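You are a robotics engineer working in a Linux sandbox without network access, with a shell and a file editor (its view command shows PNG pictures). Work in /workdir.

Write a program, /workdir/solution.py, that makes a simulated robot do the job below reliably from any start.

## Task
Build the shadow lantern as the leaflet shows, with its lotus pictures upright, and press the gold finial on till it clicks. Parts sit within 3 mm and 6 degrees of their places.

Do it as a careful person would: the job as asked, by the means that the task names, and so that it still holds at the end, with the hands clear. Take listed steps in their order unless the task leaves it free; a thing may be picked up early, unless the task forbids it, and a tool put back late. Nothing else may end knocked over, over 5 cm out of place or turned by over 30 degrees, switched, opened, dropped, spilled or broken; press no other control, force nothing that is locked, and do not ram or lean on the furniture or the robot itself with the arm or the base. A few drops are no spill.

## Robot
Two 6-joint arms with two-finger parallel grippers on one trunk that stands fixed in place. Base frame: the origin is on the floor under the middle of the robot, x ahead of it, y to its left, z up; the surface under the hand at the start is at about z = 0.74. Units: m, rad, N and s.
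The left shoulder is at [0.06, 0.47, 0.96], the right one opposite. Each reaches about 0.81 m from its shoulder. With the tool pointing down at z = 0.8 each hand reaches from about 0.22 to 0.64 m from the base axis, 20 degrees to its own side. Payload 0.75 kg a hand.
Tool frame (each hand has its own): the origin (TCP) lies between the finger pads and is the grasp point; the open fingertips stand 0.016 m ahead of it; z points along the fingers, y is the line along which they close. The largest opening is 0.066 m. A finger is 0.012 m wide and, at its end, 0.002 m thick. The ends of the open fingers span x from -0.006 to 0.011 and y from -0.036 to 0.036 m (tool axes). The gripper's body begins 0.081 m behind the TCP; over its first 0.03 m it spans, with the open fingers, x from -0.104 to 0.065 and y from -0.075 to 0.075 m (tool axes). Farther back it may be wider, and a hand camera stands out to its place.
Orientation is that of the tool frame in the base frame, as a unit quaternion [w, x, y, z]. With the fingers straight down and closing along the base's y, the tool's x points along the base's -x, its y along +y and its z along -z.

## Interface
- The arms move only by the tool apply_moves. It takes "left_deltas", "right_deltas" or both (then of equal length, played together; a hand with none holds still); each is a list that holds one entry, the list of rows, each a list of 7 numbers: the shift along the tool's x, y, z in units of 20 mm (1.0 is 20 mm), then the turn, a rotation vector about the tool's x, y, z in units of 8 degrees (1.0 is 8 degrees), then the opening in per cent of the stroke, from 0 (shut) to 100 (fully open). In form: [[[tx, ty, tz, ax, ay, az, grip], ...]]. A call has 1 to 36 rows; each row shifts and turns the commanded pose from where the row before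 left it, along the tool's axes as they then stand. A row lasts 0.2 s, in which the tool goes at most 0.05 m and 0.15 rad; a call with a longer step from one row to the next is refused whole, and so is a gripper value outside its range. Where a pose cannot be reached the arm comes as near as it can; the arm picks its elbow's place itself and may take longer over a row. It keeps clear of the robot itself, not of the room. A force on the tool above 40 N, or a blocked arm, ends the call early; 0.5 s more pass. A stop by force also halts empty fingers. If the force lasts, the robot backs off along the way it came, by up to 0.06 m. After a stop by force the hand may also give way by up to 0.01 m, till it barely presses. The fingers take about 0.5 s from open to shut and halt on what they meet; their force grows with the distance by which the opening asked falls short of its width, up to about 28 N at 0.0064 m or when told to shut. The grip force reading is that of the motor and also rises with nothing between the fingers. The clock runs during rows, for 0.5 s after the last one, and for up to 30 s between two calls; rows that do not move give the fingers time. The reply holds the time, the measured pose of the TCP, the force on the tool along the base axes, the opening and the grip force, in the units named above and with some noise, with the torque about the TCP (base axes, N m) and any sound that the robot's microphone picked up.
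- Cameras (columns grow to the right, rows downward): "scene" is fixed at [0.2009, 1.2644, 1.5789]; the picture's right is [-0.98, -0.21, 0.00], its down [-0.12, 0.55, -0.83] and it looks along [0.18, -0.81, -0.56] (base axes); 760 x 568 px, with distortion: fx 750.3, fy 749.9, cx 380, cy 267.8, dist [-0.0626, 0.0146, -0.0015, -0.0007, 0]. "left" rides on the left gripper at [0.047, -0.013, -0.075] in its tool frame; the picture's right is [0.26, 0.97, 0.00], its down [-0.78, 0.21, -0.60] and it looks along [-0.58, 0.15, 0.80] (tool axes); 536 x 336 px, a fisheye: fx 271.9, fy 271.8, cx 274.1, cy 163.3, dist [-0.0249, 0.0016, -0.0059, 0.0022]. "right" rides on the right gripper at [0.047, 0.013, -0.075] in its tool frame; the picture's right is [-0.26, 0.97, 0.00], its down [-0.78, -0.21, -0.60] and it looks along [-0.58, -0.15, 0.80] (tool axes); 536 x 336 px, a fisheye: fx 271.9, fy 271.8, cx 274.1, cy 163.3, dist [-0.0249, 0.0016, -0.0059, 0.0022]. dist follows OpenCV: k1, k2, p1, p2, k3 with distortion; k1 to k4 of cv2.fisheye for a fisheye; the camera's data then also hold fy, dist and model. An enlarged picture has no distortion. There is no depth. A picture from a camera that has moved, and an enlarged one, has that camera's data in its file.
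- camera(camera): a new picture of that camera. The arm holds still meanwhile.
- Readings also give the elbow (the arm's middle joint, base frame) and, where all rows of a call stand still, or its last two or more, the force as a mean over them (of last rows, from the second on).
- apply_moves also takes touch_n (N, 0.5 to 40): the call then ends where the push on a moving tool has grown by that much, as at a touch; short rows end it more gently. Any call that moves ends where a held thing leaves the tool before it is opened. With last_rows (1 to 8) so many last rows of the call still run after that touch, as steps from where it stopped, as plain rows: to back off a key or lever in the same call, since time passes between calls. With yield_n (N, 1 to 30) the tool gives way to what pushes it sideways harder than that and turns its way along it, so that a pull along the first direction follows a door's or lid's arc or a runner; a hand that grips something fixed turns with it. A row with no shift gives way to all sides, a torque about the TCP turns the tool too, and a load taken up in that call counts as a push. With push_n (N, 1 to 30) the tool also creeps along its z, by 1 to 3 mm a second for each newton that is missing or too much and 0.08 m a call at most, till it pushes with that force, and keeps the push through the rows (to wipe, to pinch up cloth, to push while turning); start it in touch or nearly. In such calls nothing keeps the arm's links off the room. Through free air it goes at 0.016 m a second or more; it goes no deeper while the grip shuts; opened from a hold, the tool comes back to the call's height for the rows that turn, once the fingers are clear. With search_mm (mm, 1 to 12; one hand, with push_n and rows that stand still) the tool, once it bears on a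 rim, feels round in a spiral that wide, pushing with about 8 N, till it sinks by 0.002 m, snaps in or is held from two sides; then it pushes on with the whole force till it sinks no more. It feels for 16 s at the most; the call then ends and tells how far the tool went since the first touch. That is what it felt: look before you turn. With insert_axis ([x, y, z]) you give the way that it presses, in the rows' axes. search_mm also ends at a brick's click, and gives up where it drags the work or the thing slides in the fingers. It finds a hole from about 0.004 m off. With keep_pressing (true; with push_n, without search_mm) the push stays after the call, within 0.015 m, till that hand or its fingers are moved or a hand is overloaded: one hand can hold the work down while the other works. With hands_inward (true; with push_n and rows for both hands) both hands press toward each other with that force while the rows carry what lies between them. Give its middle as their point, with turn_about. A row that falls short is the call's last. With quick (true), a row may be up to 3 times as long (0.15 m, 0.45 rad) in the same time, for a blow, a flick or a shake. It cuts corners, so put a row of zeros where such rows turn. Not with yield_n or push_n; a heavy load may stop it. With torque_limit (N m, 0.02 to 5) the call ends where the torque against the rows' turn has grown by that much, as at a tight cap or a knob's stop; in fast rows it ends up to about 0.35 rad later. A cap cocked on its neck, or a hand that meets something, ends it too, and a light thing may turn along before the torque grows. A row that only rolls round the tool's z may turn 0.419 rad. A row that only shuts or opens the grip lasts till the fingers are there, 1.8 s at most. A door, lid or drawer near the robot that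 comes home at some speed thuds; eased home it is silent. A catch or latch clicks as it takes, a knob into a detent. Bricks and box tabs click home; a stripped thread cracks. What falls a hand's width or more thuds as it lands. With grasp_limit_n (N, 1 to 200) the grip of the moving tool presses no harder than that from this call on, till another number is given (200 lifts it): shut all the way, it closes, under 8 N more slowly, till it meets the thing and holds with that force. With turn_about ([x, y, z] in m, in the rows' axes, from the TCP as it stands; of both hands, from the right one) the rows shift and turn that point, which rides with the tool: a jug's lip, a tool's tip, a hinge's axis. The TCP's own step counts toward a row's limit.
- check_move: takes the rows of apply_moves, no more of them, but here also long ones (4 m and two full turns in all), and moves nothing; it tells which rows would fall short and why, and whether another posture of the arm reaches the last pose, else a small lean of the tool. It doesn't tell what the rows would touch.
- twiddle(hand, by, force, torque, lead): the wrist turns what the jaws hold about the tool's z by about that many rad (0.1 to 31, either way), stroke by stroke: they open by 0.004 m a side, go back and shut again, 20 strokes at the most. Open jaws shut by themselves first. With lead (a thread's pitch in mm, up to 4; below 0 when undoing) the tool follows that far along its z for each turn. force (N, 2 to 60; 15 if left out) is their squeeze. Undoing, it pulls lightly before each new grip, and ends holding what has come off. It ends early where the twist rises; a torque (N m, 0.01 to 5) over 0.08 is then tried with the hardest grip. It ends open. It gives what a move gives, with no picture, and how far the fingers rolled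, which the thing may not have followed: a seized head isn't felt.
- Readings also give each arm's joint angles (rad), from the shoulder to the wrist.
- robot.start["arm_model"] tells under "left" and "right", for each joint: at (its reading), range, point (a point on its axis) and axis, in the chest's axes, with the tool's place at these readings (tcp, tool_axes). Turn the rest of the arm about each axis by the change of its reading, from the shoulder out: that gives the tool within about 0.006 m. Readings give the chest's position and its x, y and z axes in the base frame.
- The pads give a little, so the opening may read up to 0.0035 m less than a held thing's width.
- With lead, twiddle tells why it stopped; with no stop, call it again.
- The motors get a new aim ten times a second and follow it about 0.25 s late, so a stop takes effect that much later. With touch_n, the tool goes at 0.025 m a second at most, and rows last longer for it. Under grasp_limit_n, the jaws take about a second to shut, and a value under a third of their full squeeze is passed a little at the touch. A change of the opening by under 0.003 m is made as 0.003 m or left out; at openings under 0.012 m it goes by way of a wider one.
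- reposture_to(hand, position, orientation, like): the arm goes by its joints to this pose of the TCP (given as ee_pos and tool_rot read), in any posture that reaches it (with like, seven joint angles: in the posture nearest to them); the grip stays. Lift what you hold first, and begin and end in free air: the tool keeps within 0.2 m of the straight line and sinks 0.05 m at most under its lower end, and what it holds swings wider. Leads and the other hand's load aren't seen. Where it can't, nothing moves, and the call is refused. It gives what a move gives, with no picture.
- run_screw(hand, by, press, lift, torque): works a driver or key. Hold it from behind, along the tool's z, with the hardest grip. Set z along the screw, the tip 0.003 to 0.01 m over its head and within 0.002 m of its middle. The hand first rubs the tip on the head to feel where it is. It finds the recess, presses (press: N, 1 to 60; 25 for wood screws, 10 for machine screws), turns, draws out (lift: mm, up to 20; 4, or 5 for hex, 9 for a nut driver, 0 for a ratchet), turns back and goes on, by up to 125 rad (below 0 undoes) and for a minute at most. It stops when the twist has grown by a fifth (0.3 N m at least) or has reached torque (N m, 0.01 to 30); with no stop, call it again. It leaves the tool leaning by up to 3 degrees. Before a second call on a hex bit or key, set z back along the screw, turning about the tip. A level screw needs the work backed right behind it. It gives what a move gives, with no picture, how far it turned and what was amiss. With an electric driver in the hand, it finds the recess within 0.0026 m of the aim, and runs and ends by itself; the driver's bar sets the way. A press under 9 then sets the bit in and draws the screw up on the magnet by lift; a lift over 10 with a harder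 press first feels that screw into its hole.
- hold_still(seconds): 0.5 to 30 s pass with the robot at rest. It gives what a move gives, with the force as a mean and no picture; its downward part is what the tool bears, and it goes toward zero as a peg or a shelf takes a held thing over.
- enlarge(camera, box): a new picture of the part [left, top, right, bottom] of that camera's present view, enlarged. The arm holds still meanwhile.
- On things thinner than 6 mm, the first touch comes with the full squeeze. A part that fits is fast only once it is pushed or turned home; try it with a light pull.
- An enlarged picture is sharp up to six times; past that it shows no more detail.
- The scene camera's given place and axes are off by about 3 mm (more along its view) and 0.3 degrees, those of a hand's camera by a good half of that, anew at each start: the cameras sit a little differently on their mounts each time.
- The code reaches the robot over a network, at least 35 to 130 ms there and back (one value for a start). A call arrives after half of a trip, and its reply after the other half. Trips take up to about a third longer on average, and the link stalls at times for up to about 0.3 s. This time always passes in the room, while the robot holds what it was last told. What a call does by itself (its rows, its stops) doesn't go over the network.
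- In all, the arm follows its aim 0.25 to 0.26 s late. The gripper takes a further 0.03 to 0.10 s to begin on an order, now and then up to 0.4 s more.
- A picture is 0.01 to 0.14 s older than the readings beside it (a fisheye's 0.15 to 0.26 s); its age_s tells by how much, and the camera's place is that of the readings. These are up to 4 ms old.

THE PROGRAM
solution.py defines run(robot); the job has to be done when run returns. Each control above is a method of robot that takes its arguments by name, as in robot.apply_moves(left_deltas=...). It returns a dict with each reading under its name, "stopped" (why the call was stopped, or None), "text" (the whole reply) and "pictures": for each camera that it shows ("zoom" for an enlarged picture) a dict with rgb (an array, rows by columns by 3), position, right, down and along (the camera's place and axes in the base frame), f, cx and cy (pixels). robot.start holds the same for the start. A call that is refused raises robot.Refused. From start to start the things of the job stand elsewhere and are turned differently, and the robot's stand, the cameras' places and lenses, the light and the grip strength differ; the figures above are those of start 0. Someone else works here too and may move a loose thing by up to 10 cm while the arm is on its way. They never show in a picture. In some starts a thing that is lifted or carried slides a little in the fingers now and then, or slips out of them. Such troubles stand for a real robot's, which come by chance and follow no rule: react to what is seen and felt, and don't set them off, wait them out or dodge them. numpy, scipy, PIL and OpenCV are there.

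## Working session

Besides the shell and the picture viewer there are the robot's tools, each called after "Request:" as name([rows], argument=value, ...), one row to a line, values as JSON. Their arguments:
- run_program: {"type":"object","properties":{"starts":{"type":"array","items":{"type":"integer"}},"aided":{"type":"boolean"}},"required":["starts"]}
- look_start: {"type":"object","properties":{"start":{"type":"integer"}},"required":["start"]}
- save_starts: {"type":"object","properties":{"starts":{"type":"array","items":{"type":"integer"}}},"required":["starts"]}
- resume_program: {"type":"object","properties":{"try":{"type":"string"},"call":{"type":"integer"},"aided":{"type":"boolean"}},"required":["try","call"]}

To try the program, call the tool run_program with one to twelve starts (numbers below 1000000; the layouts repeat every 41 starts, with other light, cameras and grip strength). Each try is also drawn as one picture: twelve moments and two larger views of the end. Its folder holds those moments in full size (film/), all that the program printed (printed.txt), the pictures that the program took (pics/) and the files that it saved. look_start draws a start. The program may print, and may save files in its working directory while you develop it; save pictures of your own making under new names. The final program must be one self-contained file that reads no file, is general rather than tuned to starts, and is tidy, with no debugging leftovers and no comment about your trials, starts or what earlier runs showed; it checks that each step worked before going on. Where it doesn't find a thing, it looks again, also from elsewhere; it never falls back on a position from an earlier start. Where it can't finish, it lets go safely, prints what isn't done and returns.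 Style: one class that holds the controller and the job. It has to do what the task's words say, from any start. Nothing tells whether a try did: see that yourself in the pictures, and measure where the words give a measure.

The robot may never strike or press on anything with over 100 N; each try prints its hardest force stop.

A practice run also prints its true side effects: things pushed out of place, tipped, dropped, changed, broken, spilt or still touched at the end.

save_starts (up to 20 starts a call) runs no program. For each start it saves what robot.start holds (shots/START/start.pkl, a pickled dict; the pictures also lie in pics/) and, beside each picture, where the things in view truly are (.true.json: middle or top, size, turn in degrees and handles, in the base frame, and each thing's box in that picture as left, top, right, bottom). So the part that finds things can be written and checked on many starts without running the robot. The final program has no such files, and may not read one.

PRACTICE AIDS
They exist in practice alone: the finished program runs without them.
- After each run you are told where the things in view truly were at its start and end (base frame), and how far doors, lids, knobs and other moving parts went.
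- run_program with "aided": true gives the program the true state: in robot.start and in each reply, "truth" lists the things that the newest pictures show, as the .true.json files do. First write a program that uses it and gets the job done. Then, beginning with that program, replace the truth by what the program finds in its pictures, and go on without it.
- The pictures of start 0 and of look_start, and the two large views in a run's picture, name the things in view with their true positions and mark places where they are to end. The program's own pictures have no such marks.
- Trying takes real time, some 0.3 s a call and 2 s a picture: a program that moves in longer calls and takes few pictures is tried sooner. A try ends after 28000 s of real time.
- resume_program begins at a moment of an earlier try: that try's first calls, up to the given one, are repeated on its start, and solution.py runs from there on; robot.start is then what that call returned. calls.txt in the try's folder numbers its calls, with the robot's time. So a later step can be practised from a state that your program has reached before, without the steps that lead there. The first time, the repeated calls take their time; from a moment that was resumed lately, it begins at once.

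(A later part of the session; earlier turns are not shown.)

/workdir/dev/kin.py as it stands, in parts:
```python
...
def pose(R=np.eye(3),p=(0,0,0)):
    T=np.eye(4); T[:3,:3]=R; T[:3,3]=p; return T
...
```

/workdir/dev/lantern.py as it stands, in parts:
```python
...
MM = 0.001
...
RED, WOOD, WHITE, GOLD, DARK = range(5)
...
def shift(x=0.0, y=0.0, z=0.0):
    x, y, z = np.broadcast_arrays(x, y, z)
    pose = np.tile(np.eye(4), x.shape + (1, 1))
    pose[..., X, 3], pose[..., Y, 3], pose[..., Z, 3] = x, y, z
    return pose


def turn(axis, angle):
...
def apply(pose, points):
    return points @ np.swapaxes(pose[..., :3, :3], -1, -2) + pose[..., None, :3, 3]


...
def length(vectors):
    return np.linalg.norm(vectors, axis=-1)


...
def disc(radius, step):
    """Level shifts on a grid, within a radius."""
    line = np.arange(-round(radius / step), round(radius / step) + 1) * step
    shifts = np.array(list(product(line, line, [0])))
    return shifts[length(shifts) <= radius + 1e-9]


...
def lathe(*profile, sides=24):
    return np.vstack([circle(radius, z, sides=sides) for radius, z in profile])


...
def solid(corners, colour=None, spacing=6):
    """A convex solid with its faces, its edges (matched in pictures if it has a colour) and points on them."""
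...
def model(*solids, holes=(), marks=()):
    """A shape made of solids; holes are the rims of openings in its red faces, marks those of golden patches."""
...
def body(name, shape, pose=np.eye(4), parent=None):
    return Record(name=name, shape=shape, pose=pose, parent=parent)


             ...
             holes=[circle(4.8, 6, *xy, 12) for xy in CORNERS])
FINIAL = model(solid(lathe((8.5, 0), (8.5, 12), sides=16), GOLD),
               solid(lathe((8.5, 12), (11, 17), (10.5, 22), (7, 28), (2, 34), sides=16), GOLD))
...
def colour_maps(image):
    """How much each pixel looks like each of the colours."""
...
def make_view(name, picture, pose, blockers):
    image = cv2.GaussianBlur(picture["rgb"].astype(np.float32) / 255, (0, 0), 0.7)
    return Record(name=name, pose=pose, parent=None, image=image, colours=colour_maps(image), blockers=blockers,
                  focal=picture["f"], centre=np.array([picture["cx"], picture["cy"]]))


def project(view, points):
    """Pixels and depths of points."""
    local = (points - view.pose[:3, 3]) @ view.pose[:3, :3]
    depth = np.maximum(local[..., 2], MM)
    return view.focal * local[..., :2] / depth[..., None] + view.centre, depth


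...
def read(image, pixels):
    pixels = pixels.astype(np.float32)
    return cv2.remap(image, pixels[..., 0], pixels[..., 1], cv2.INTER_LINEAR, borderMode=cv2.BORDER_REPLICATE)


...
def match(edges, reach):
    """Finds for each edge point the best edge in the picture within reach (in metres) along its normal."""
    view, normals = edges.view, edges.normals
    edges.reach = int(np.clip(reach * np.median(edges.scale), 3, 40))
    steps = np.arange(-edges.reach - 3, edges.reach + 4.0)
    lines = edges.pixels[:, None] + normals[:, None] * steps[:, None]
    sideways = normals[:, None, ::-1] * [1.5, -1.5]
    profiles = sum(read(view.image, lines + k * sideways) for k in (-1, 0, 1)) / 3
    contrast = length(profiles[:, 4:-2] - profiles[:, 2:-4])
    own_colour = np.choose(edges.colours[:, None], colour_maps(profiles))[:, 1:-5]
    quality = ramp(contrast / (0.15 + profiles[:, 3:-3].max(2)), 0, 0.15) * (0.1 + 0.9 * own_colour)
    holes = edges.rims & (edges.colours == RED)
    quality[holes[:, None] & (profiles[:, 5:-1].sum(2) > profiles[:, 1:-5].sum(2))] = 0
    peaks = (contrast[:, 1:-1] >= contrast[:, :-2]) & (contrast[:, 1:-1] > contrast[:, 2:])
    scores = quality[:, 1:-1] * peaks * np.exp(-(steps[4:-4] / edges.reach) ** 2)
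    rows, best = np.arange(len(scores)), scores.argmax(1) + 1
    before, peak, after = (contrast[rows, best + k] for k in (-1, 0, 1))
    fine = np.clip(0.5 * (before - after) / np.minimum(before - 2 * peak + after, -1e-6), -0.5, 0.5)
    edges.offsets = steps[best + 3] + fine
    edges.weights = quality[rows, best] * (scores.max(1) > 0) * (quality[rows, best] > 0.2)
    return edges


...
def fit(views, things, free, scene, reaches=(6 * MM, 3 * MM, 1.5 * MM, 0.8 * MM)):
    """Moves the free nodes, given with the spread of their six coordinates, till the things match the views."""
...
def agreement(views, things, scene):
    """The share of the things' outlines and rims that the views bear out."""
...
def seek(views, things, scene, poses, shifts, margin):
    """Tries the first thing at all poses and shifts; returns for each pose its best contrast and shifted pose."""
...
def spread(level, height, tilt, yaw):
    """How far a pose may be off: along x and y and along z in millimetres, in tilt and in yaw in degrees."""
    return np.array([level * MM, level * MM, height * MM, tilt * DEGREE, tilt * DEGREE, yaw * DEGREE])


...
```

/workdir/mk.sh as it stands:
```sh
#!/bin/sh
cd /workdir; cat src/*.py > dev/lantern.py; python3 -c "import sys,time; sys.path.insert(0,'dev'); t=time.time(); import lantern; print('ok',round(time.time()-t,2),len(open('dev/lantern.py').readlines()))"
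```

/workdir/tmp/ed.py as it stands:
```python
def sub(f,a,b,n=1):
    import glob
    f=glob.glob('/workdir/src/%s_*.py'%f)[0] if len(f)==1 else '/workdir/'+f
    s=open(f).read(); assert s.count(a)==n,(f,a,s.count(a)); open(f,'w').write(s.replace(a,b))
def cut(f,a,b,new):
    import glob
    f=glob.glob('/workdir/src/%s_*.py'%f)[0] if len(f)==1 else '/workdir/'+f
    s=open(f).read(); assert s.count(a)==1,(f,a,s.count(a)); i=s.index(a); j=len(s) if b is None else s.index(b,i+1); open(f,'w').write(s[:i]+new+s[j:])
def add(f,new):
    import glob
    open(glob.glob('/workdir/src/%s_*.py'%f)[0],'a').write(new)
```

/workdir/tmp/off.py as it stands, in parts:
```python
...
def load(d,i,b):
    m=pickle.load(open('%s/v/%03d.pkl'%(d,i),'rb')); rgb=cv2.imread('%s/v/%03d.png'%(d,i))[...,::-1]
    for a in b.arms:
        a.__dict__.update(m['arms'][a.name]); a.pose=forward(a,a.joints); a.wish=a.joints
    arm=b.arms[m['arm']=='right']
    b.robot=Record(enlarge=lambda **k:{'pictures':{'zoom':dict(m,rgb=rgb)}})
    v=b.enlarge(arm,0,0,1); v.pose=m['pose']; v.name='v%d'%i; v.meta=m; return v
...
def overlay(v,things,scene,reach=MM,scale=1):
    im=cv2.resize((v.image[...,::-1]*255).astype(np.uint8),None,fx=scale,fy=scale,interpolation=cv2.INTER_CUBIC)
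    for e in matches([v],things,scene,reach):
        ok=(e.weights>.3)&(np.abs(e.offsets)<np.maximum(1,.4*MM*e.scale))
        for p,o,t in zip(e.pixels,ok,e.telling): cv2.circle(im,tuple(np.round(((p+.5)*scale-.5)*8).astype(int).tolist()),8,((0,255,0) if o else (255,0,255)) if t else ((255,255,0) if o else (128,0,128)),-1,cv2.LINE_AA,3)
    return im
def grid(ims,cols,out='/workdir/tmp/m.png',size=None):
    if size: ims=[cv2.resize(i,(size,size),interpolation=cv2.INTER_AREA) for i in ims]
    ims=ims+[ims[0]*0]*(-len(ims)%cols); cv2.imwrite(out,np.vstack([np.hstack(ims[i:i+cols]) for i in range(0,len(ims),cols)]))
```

View /workdir/tmp/m.png

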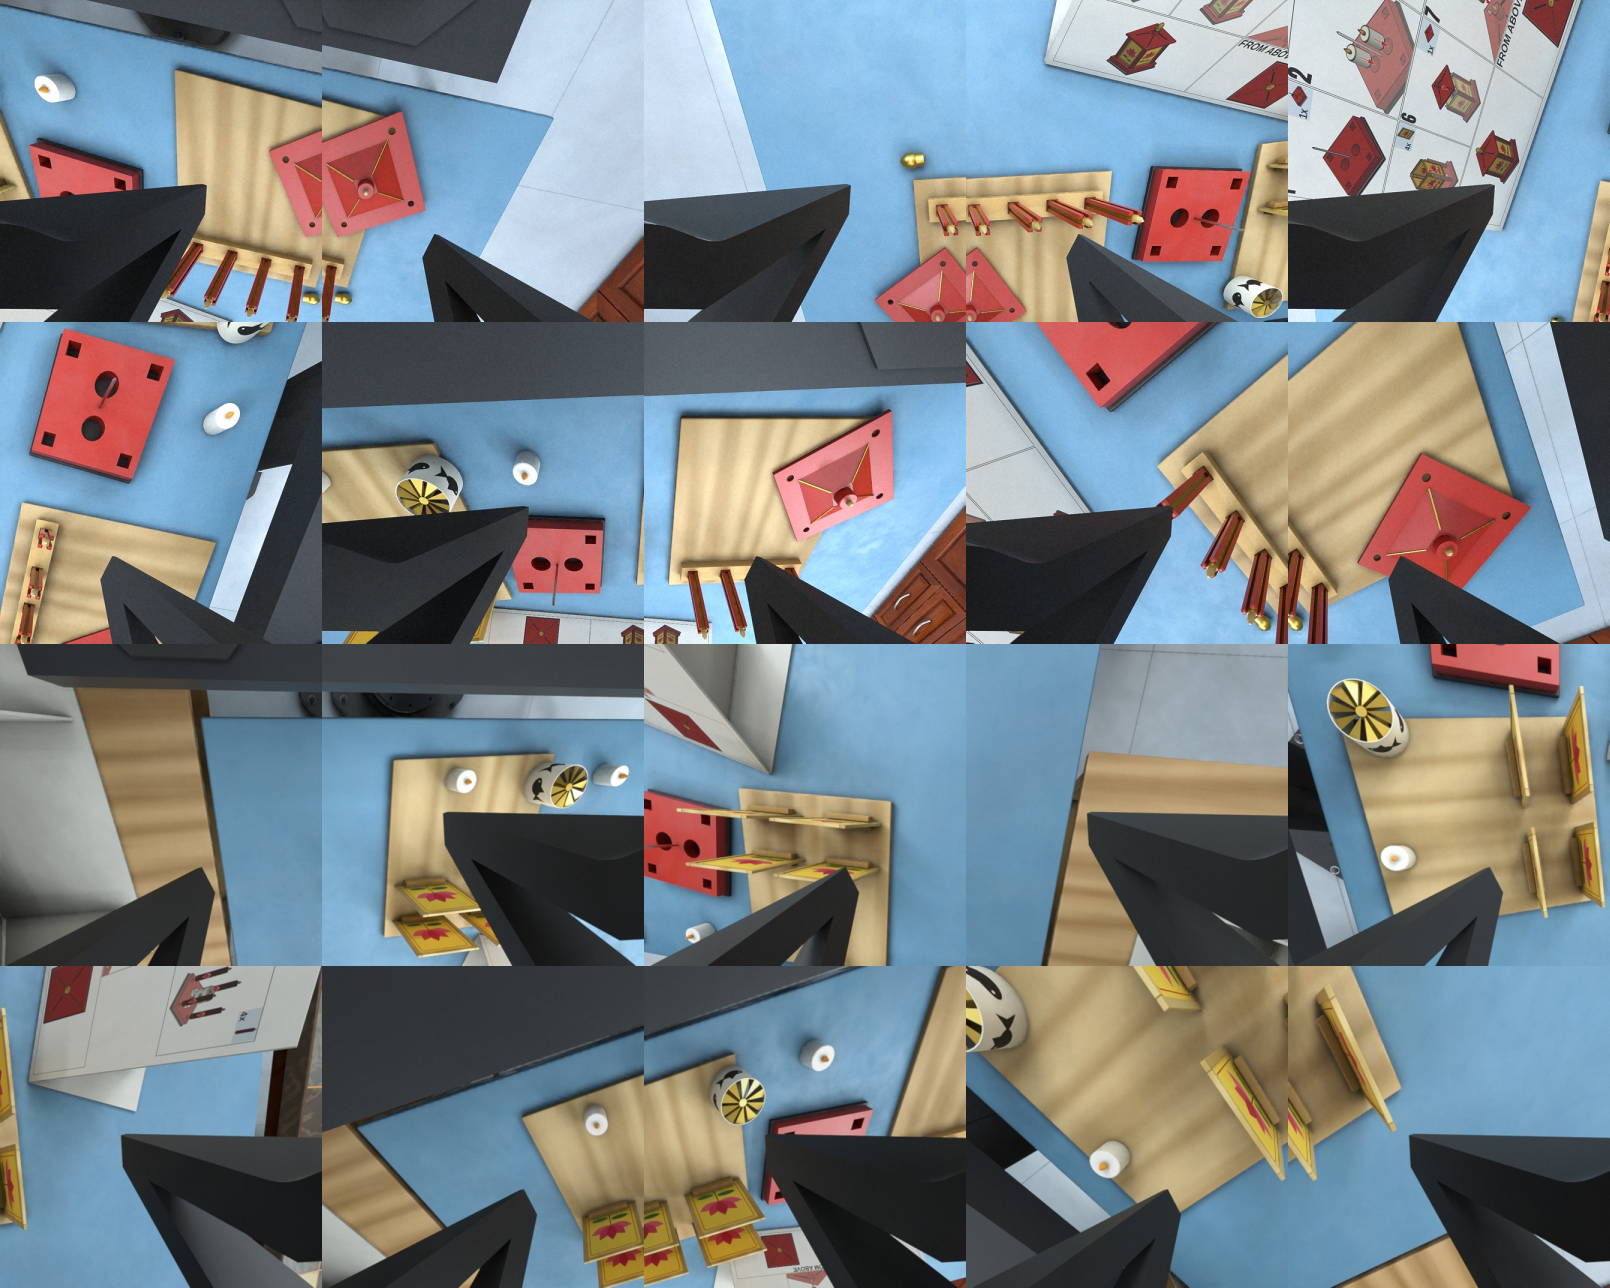

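```bash
cd /workdir; python3 - <<'E'
import pickle,cv2,numpy as np
ims=[]
for r,names in(('011',['fin0','fin1','fin2','pan0','pan1','pan2','pan3']),('019',['fin0','fin1','fin_held','pan0','pan1']),('018',['pan0','pan1','drum0'])):
    p={x['name']:x for x in pickle.load(open('runs/%s_start25/pics.pkl'%r,'rb'))}
    for n in names: ims.append(cv2.resize(p[n]['rgb'][...,::-1],(330,330),interpolation=cv2.INTER_AREA))
print(p[n].keys())
cv2.imwrite('tmp/m.png',np.vstack([np.hstack(ims[i:i+5]) for i in(0,5,10)]))
E
```

```text
dict_keys(['position', 'right', 'down', 'along', 'f', 'cx', 'cy', 'age_s', 'rgb', 'q', 'T', 'cam', 'name', 'truth', 'hands', 'width'])
```

View /workdir/tmp/m.png

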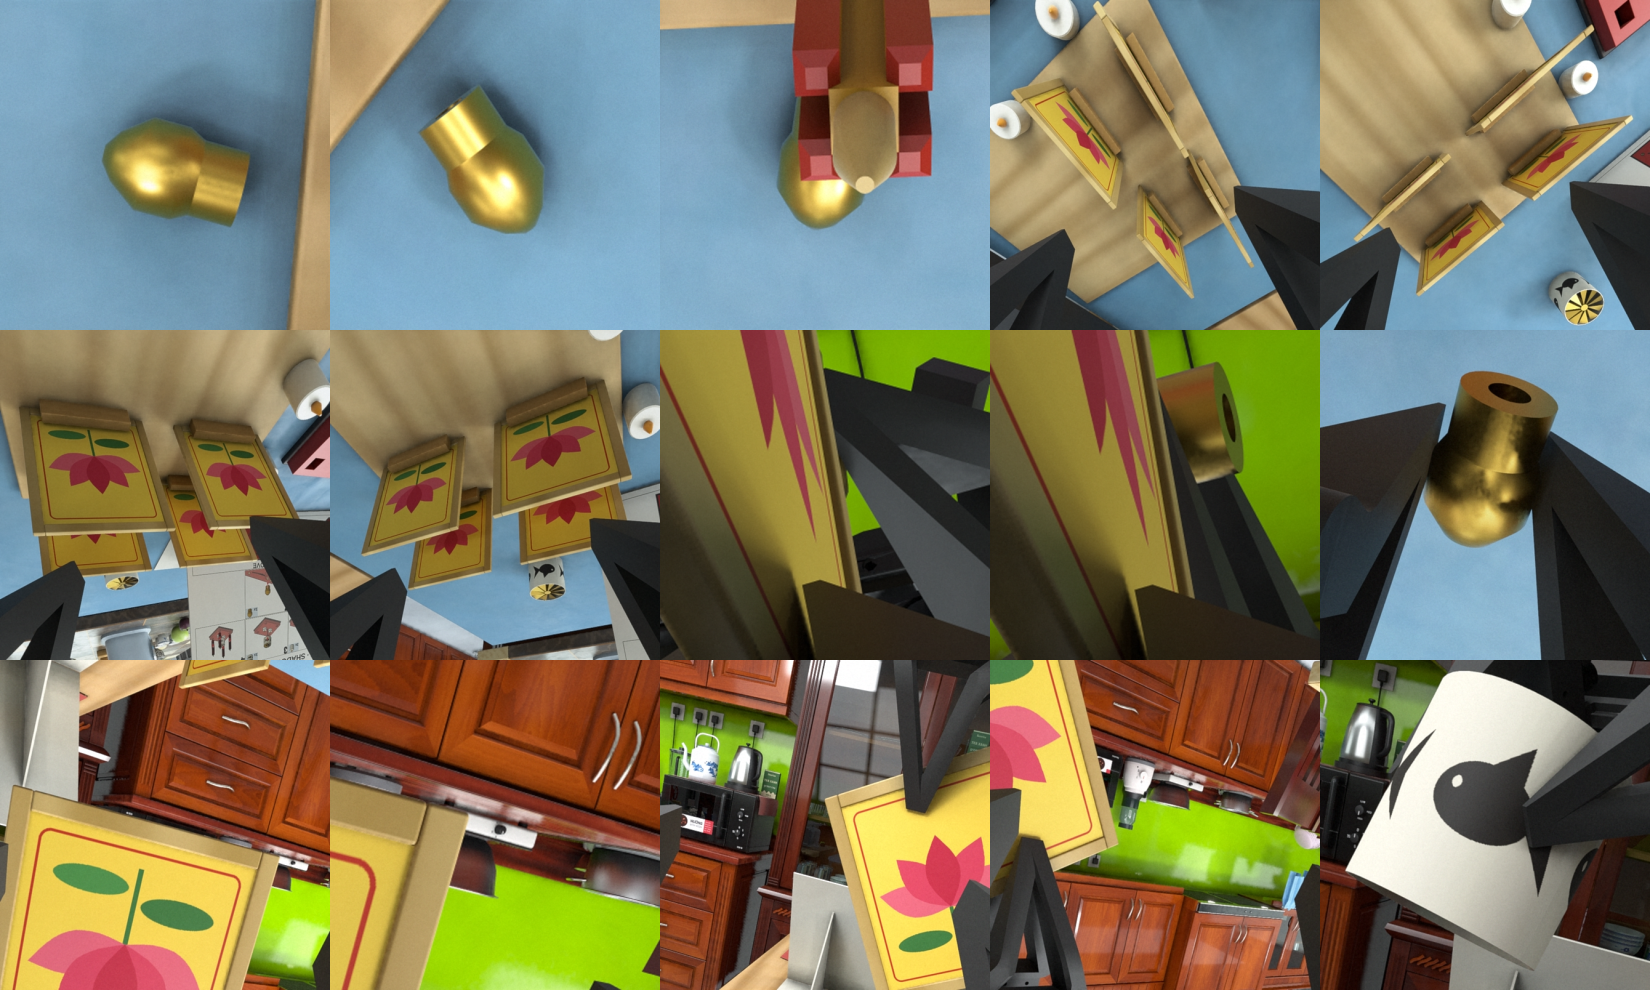

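```bash
cd /workdir/tmp; cat > fin.py <<'E'
from off import *
p={x['name']:x for x in pickle.load(open('../runs/011_start25/pics.pkl','rb'))}
V=[make_view(n,p[n],p[n]['T'],[]) for n in('fin0','fin1')]
f=body('f',FINIAL,shift(.528,.503,.751)@turn(Z,np.radians(164))@turn(Y,-np.pi/2)@shift(z=-.017))
best=None
for yaw in range(0,360,15):
    f.pose=shift(.528,.503,.751)@turn(Z,np.radians(yaw))@turn(Y,-np.pi/2)@shift(z=-.017)
    s,P=seek(V,[f],[f],[f.pose],disc(.012,.0015),.0015)[0]
    if best is None or s>best[0]: best=s,P
f.pose=best[1]
fit(V,[f],[(f,spread(5,1,10,10))]+[(v,spread(1,1,.2,.2)) for v in V],[f]); print(agreement(V,[f],[f]),apply(f.pose,FINIAL.centre)*1e3,f.pose[:3,2]*100)
ims=[]
for v in V:
    # rectify onto the plane through the axis that faces the camera
    ax=f.pose[:3,2]; c=f.pose[:3,3]; side=np.cross(ax,v.pose[:3,3]-c-.017*ax); side/=length(side)
    zz,rr=np.meshgrid(np.arange(-3,38,.05),np.arange(-14,14,.05)); px=project(v,c+zz[...,None]*MM*ax+rr[...,None]*MM*side)[0]
    im=read(v.image,px); m=read(np.maximum(v.colours[GOLD],v.colours[WOOD]),px); g=(im[...,0]-im[...,2])/(im.sum(2)+.05)>-.03
    print('angle',np.degrees(np.arccos(ax@(v.pose[:3,3]-c-.017*ax)/length(v.pose[:3,3]-c-.017*ax))))
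    print(' '.join('%d:%.1f'%(z,g[:,int((z+3)/.05)].sum()*.025) for z in range(-1,37)))
    ims.append((im[...,::-1]*255).astype(np.uint8))
cv2.imwrite('m.png',np.hstack(ims))
E
python3 fin.py
```

```text
0.11704194205147879 [[527.7 503.8 752. ]] [ 96.3 -26.1   7.2]
angle 83.47389848177116
-1:0.0 0:8.1 1:8.8 2:8.8 3:8.8 4:8.8 5:8.8 6:8.8 7:8.8 8:8.8 9:8.8 10:8.8 11:8.8 12:9.1 13:9.6 14:10.0 15:10.5 16:10.7 17:10.7 18:10.7 19:10.7 20:10.7 21:10.7 22:10.7 23:10.7 24:10.6 25:10.2 26:9.4 27:8.7 28:8.0 29:7.3 30:6.6 31:5.9 32:4.7 33:3.3 34:1.8 35:0.0 36:0.0
angle 92.44189968498718
-1:0.0 0:0.5 1:8.8 2:8.8 3:8.8 4:8.8 5:8.8 6:8.8 7:8.8 8:8.8 9:8.8 10:8.7 11:8.8 12:9.0 13:9.5 14:10.0 15:10.5 16:10.7 17:10.7 18:10.7 19:10.7 20:10.6 21:10.6 22:10.6 23:10.6 24:10.5 25:10.1 26:9.5 27:8.7 28:7.9 29:7.2 30:6.4 31:5.6 32:4.4 33:2.9 34:0.7 35:0.0 36:0.0
```

```bash
cd /workdir/tmp; python3 - <<'E'
from ed import *
cut('a',"FINIAL = ","BOARD = ","""FINIAL = model(solid(lathe((8.9, 0), (8.9, 11.3), sides=16), GOLD),
               solid(lathe((8.9, 11.3), (10.8, 15.5), (10.8, 23.6), (5.8, 30.8), (1.4, 34), sides=16), GOLD))
""")
import pickle
T=pickle.load(open('truths.pkl','rb')); T=T[25] if not isinstance(T,list) else T[0]
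for t in T:
    if any(k in t['name'] for k in('finial','drum','light')): print(t)
E
../mk.sh; cat >> fin.py <<'E'
grid([overlay(v,[f],[f]) for v in V]+[(np.dstack([v.colours[GOLD],v.colours[WOOD],v.colours[DARK]])*255).astype(np.uint8) for v in V[:1]],3)
E
python3 fin.py | head -1
```

```text
{'name': 'battery tea light', 'centre': [0.43, -0.007, 0.764], 'size': [0.03, 0.03, 0.047], 'yaw': -176.0, 'tilt': 0, 'foot_top_z': [0.74, 0.787], 'box': [79, 7, 115, 38]}
{'name': 'battery tea light', 'centre': [0.333, -0.023, 0.773], 'size': [0.03, 0.03, 0.047], 'yaw': -130.0, 'tilt': 0, 'foot_top_z': [0.75, 0.797], 'box': [71, -65, 121, -21]}
{'name': 'shadow drum', 'centre': [0.642, -0.177, 0.768], 'size': [0.058, 0.058, 0.056], 'yaw': 35.0, 'tilt': 0, 'foot_top_z': [0.74, 0.796]}
{'name': 'lantern finial', 'centre': [0.528, 0.503, 0.751], 'size': [0.022, 0.022, 0.034], 'yaw': 74.0, 'tilt': 90, 'foot_top_z': [0.736, 0.766]}
ok 0.54 960
0.2464377425099147 [[527.5 504.6 749.4]] [ 96.5 -25.2  -6.7]
```

View /workdir/tmp/m.png

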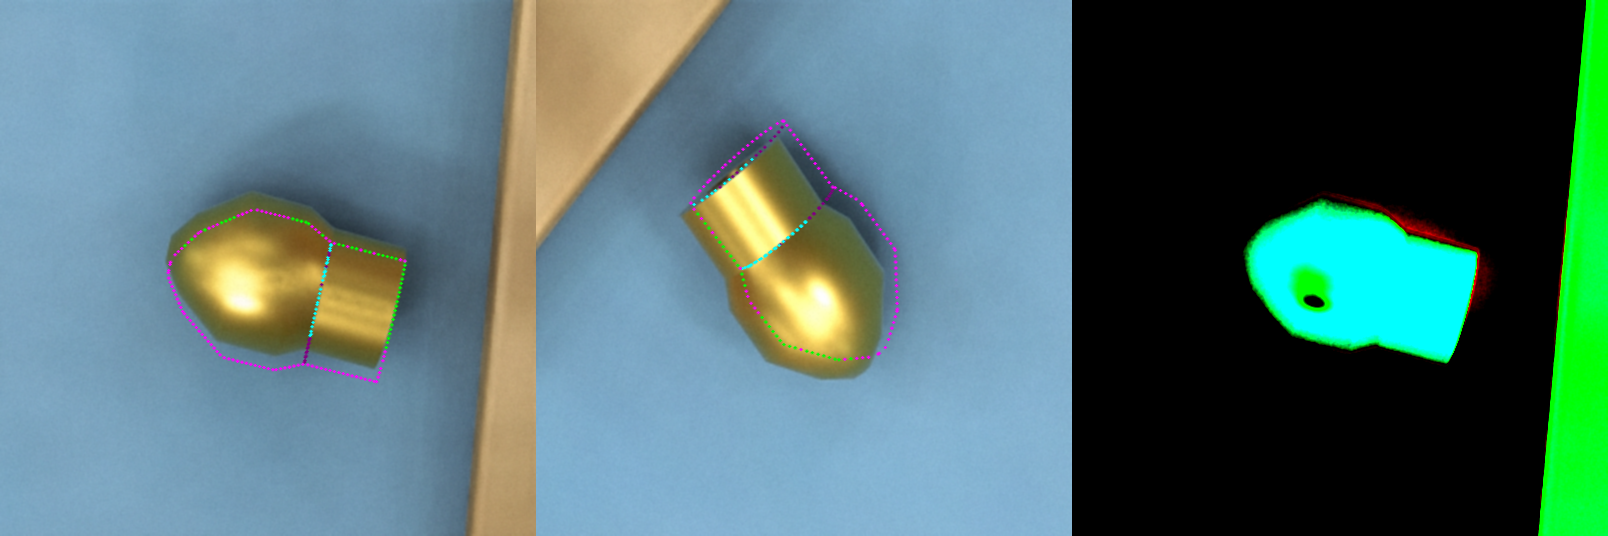

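```bash
cd /workdir/tmp; python3 - <<'E'
from ed import *
sub('b',"""    own_colour = np.choose(edges.colours[:, None], colour_maps(profiles))[:, 1:-5]
""","""    inside = read(view.image, lines - normals[:, None] * MM * edges.scale[:, None, None])
    own_colour = np.choose(edges.colours[:, None], colour_maps(profiles))[:, 1:-5]
    own_colour = np.maximum(own_colour, colour_maps(inside)[GOLD][:, 1:-5] * (edges.colours == GOLD)[:, None])
""")
E
../mk.sh; python3 fin.py | head -1
```

```text
ok 0.35 962
0.5940691414525954 [[527.6 502.3 751.2]] [ 96.1 -27.6   3. ]
```

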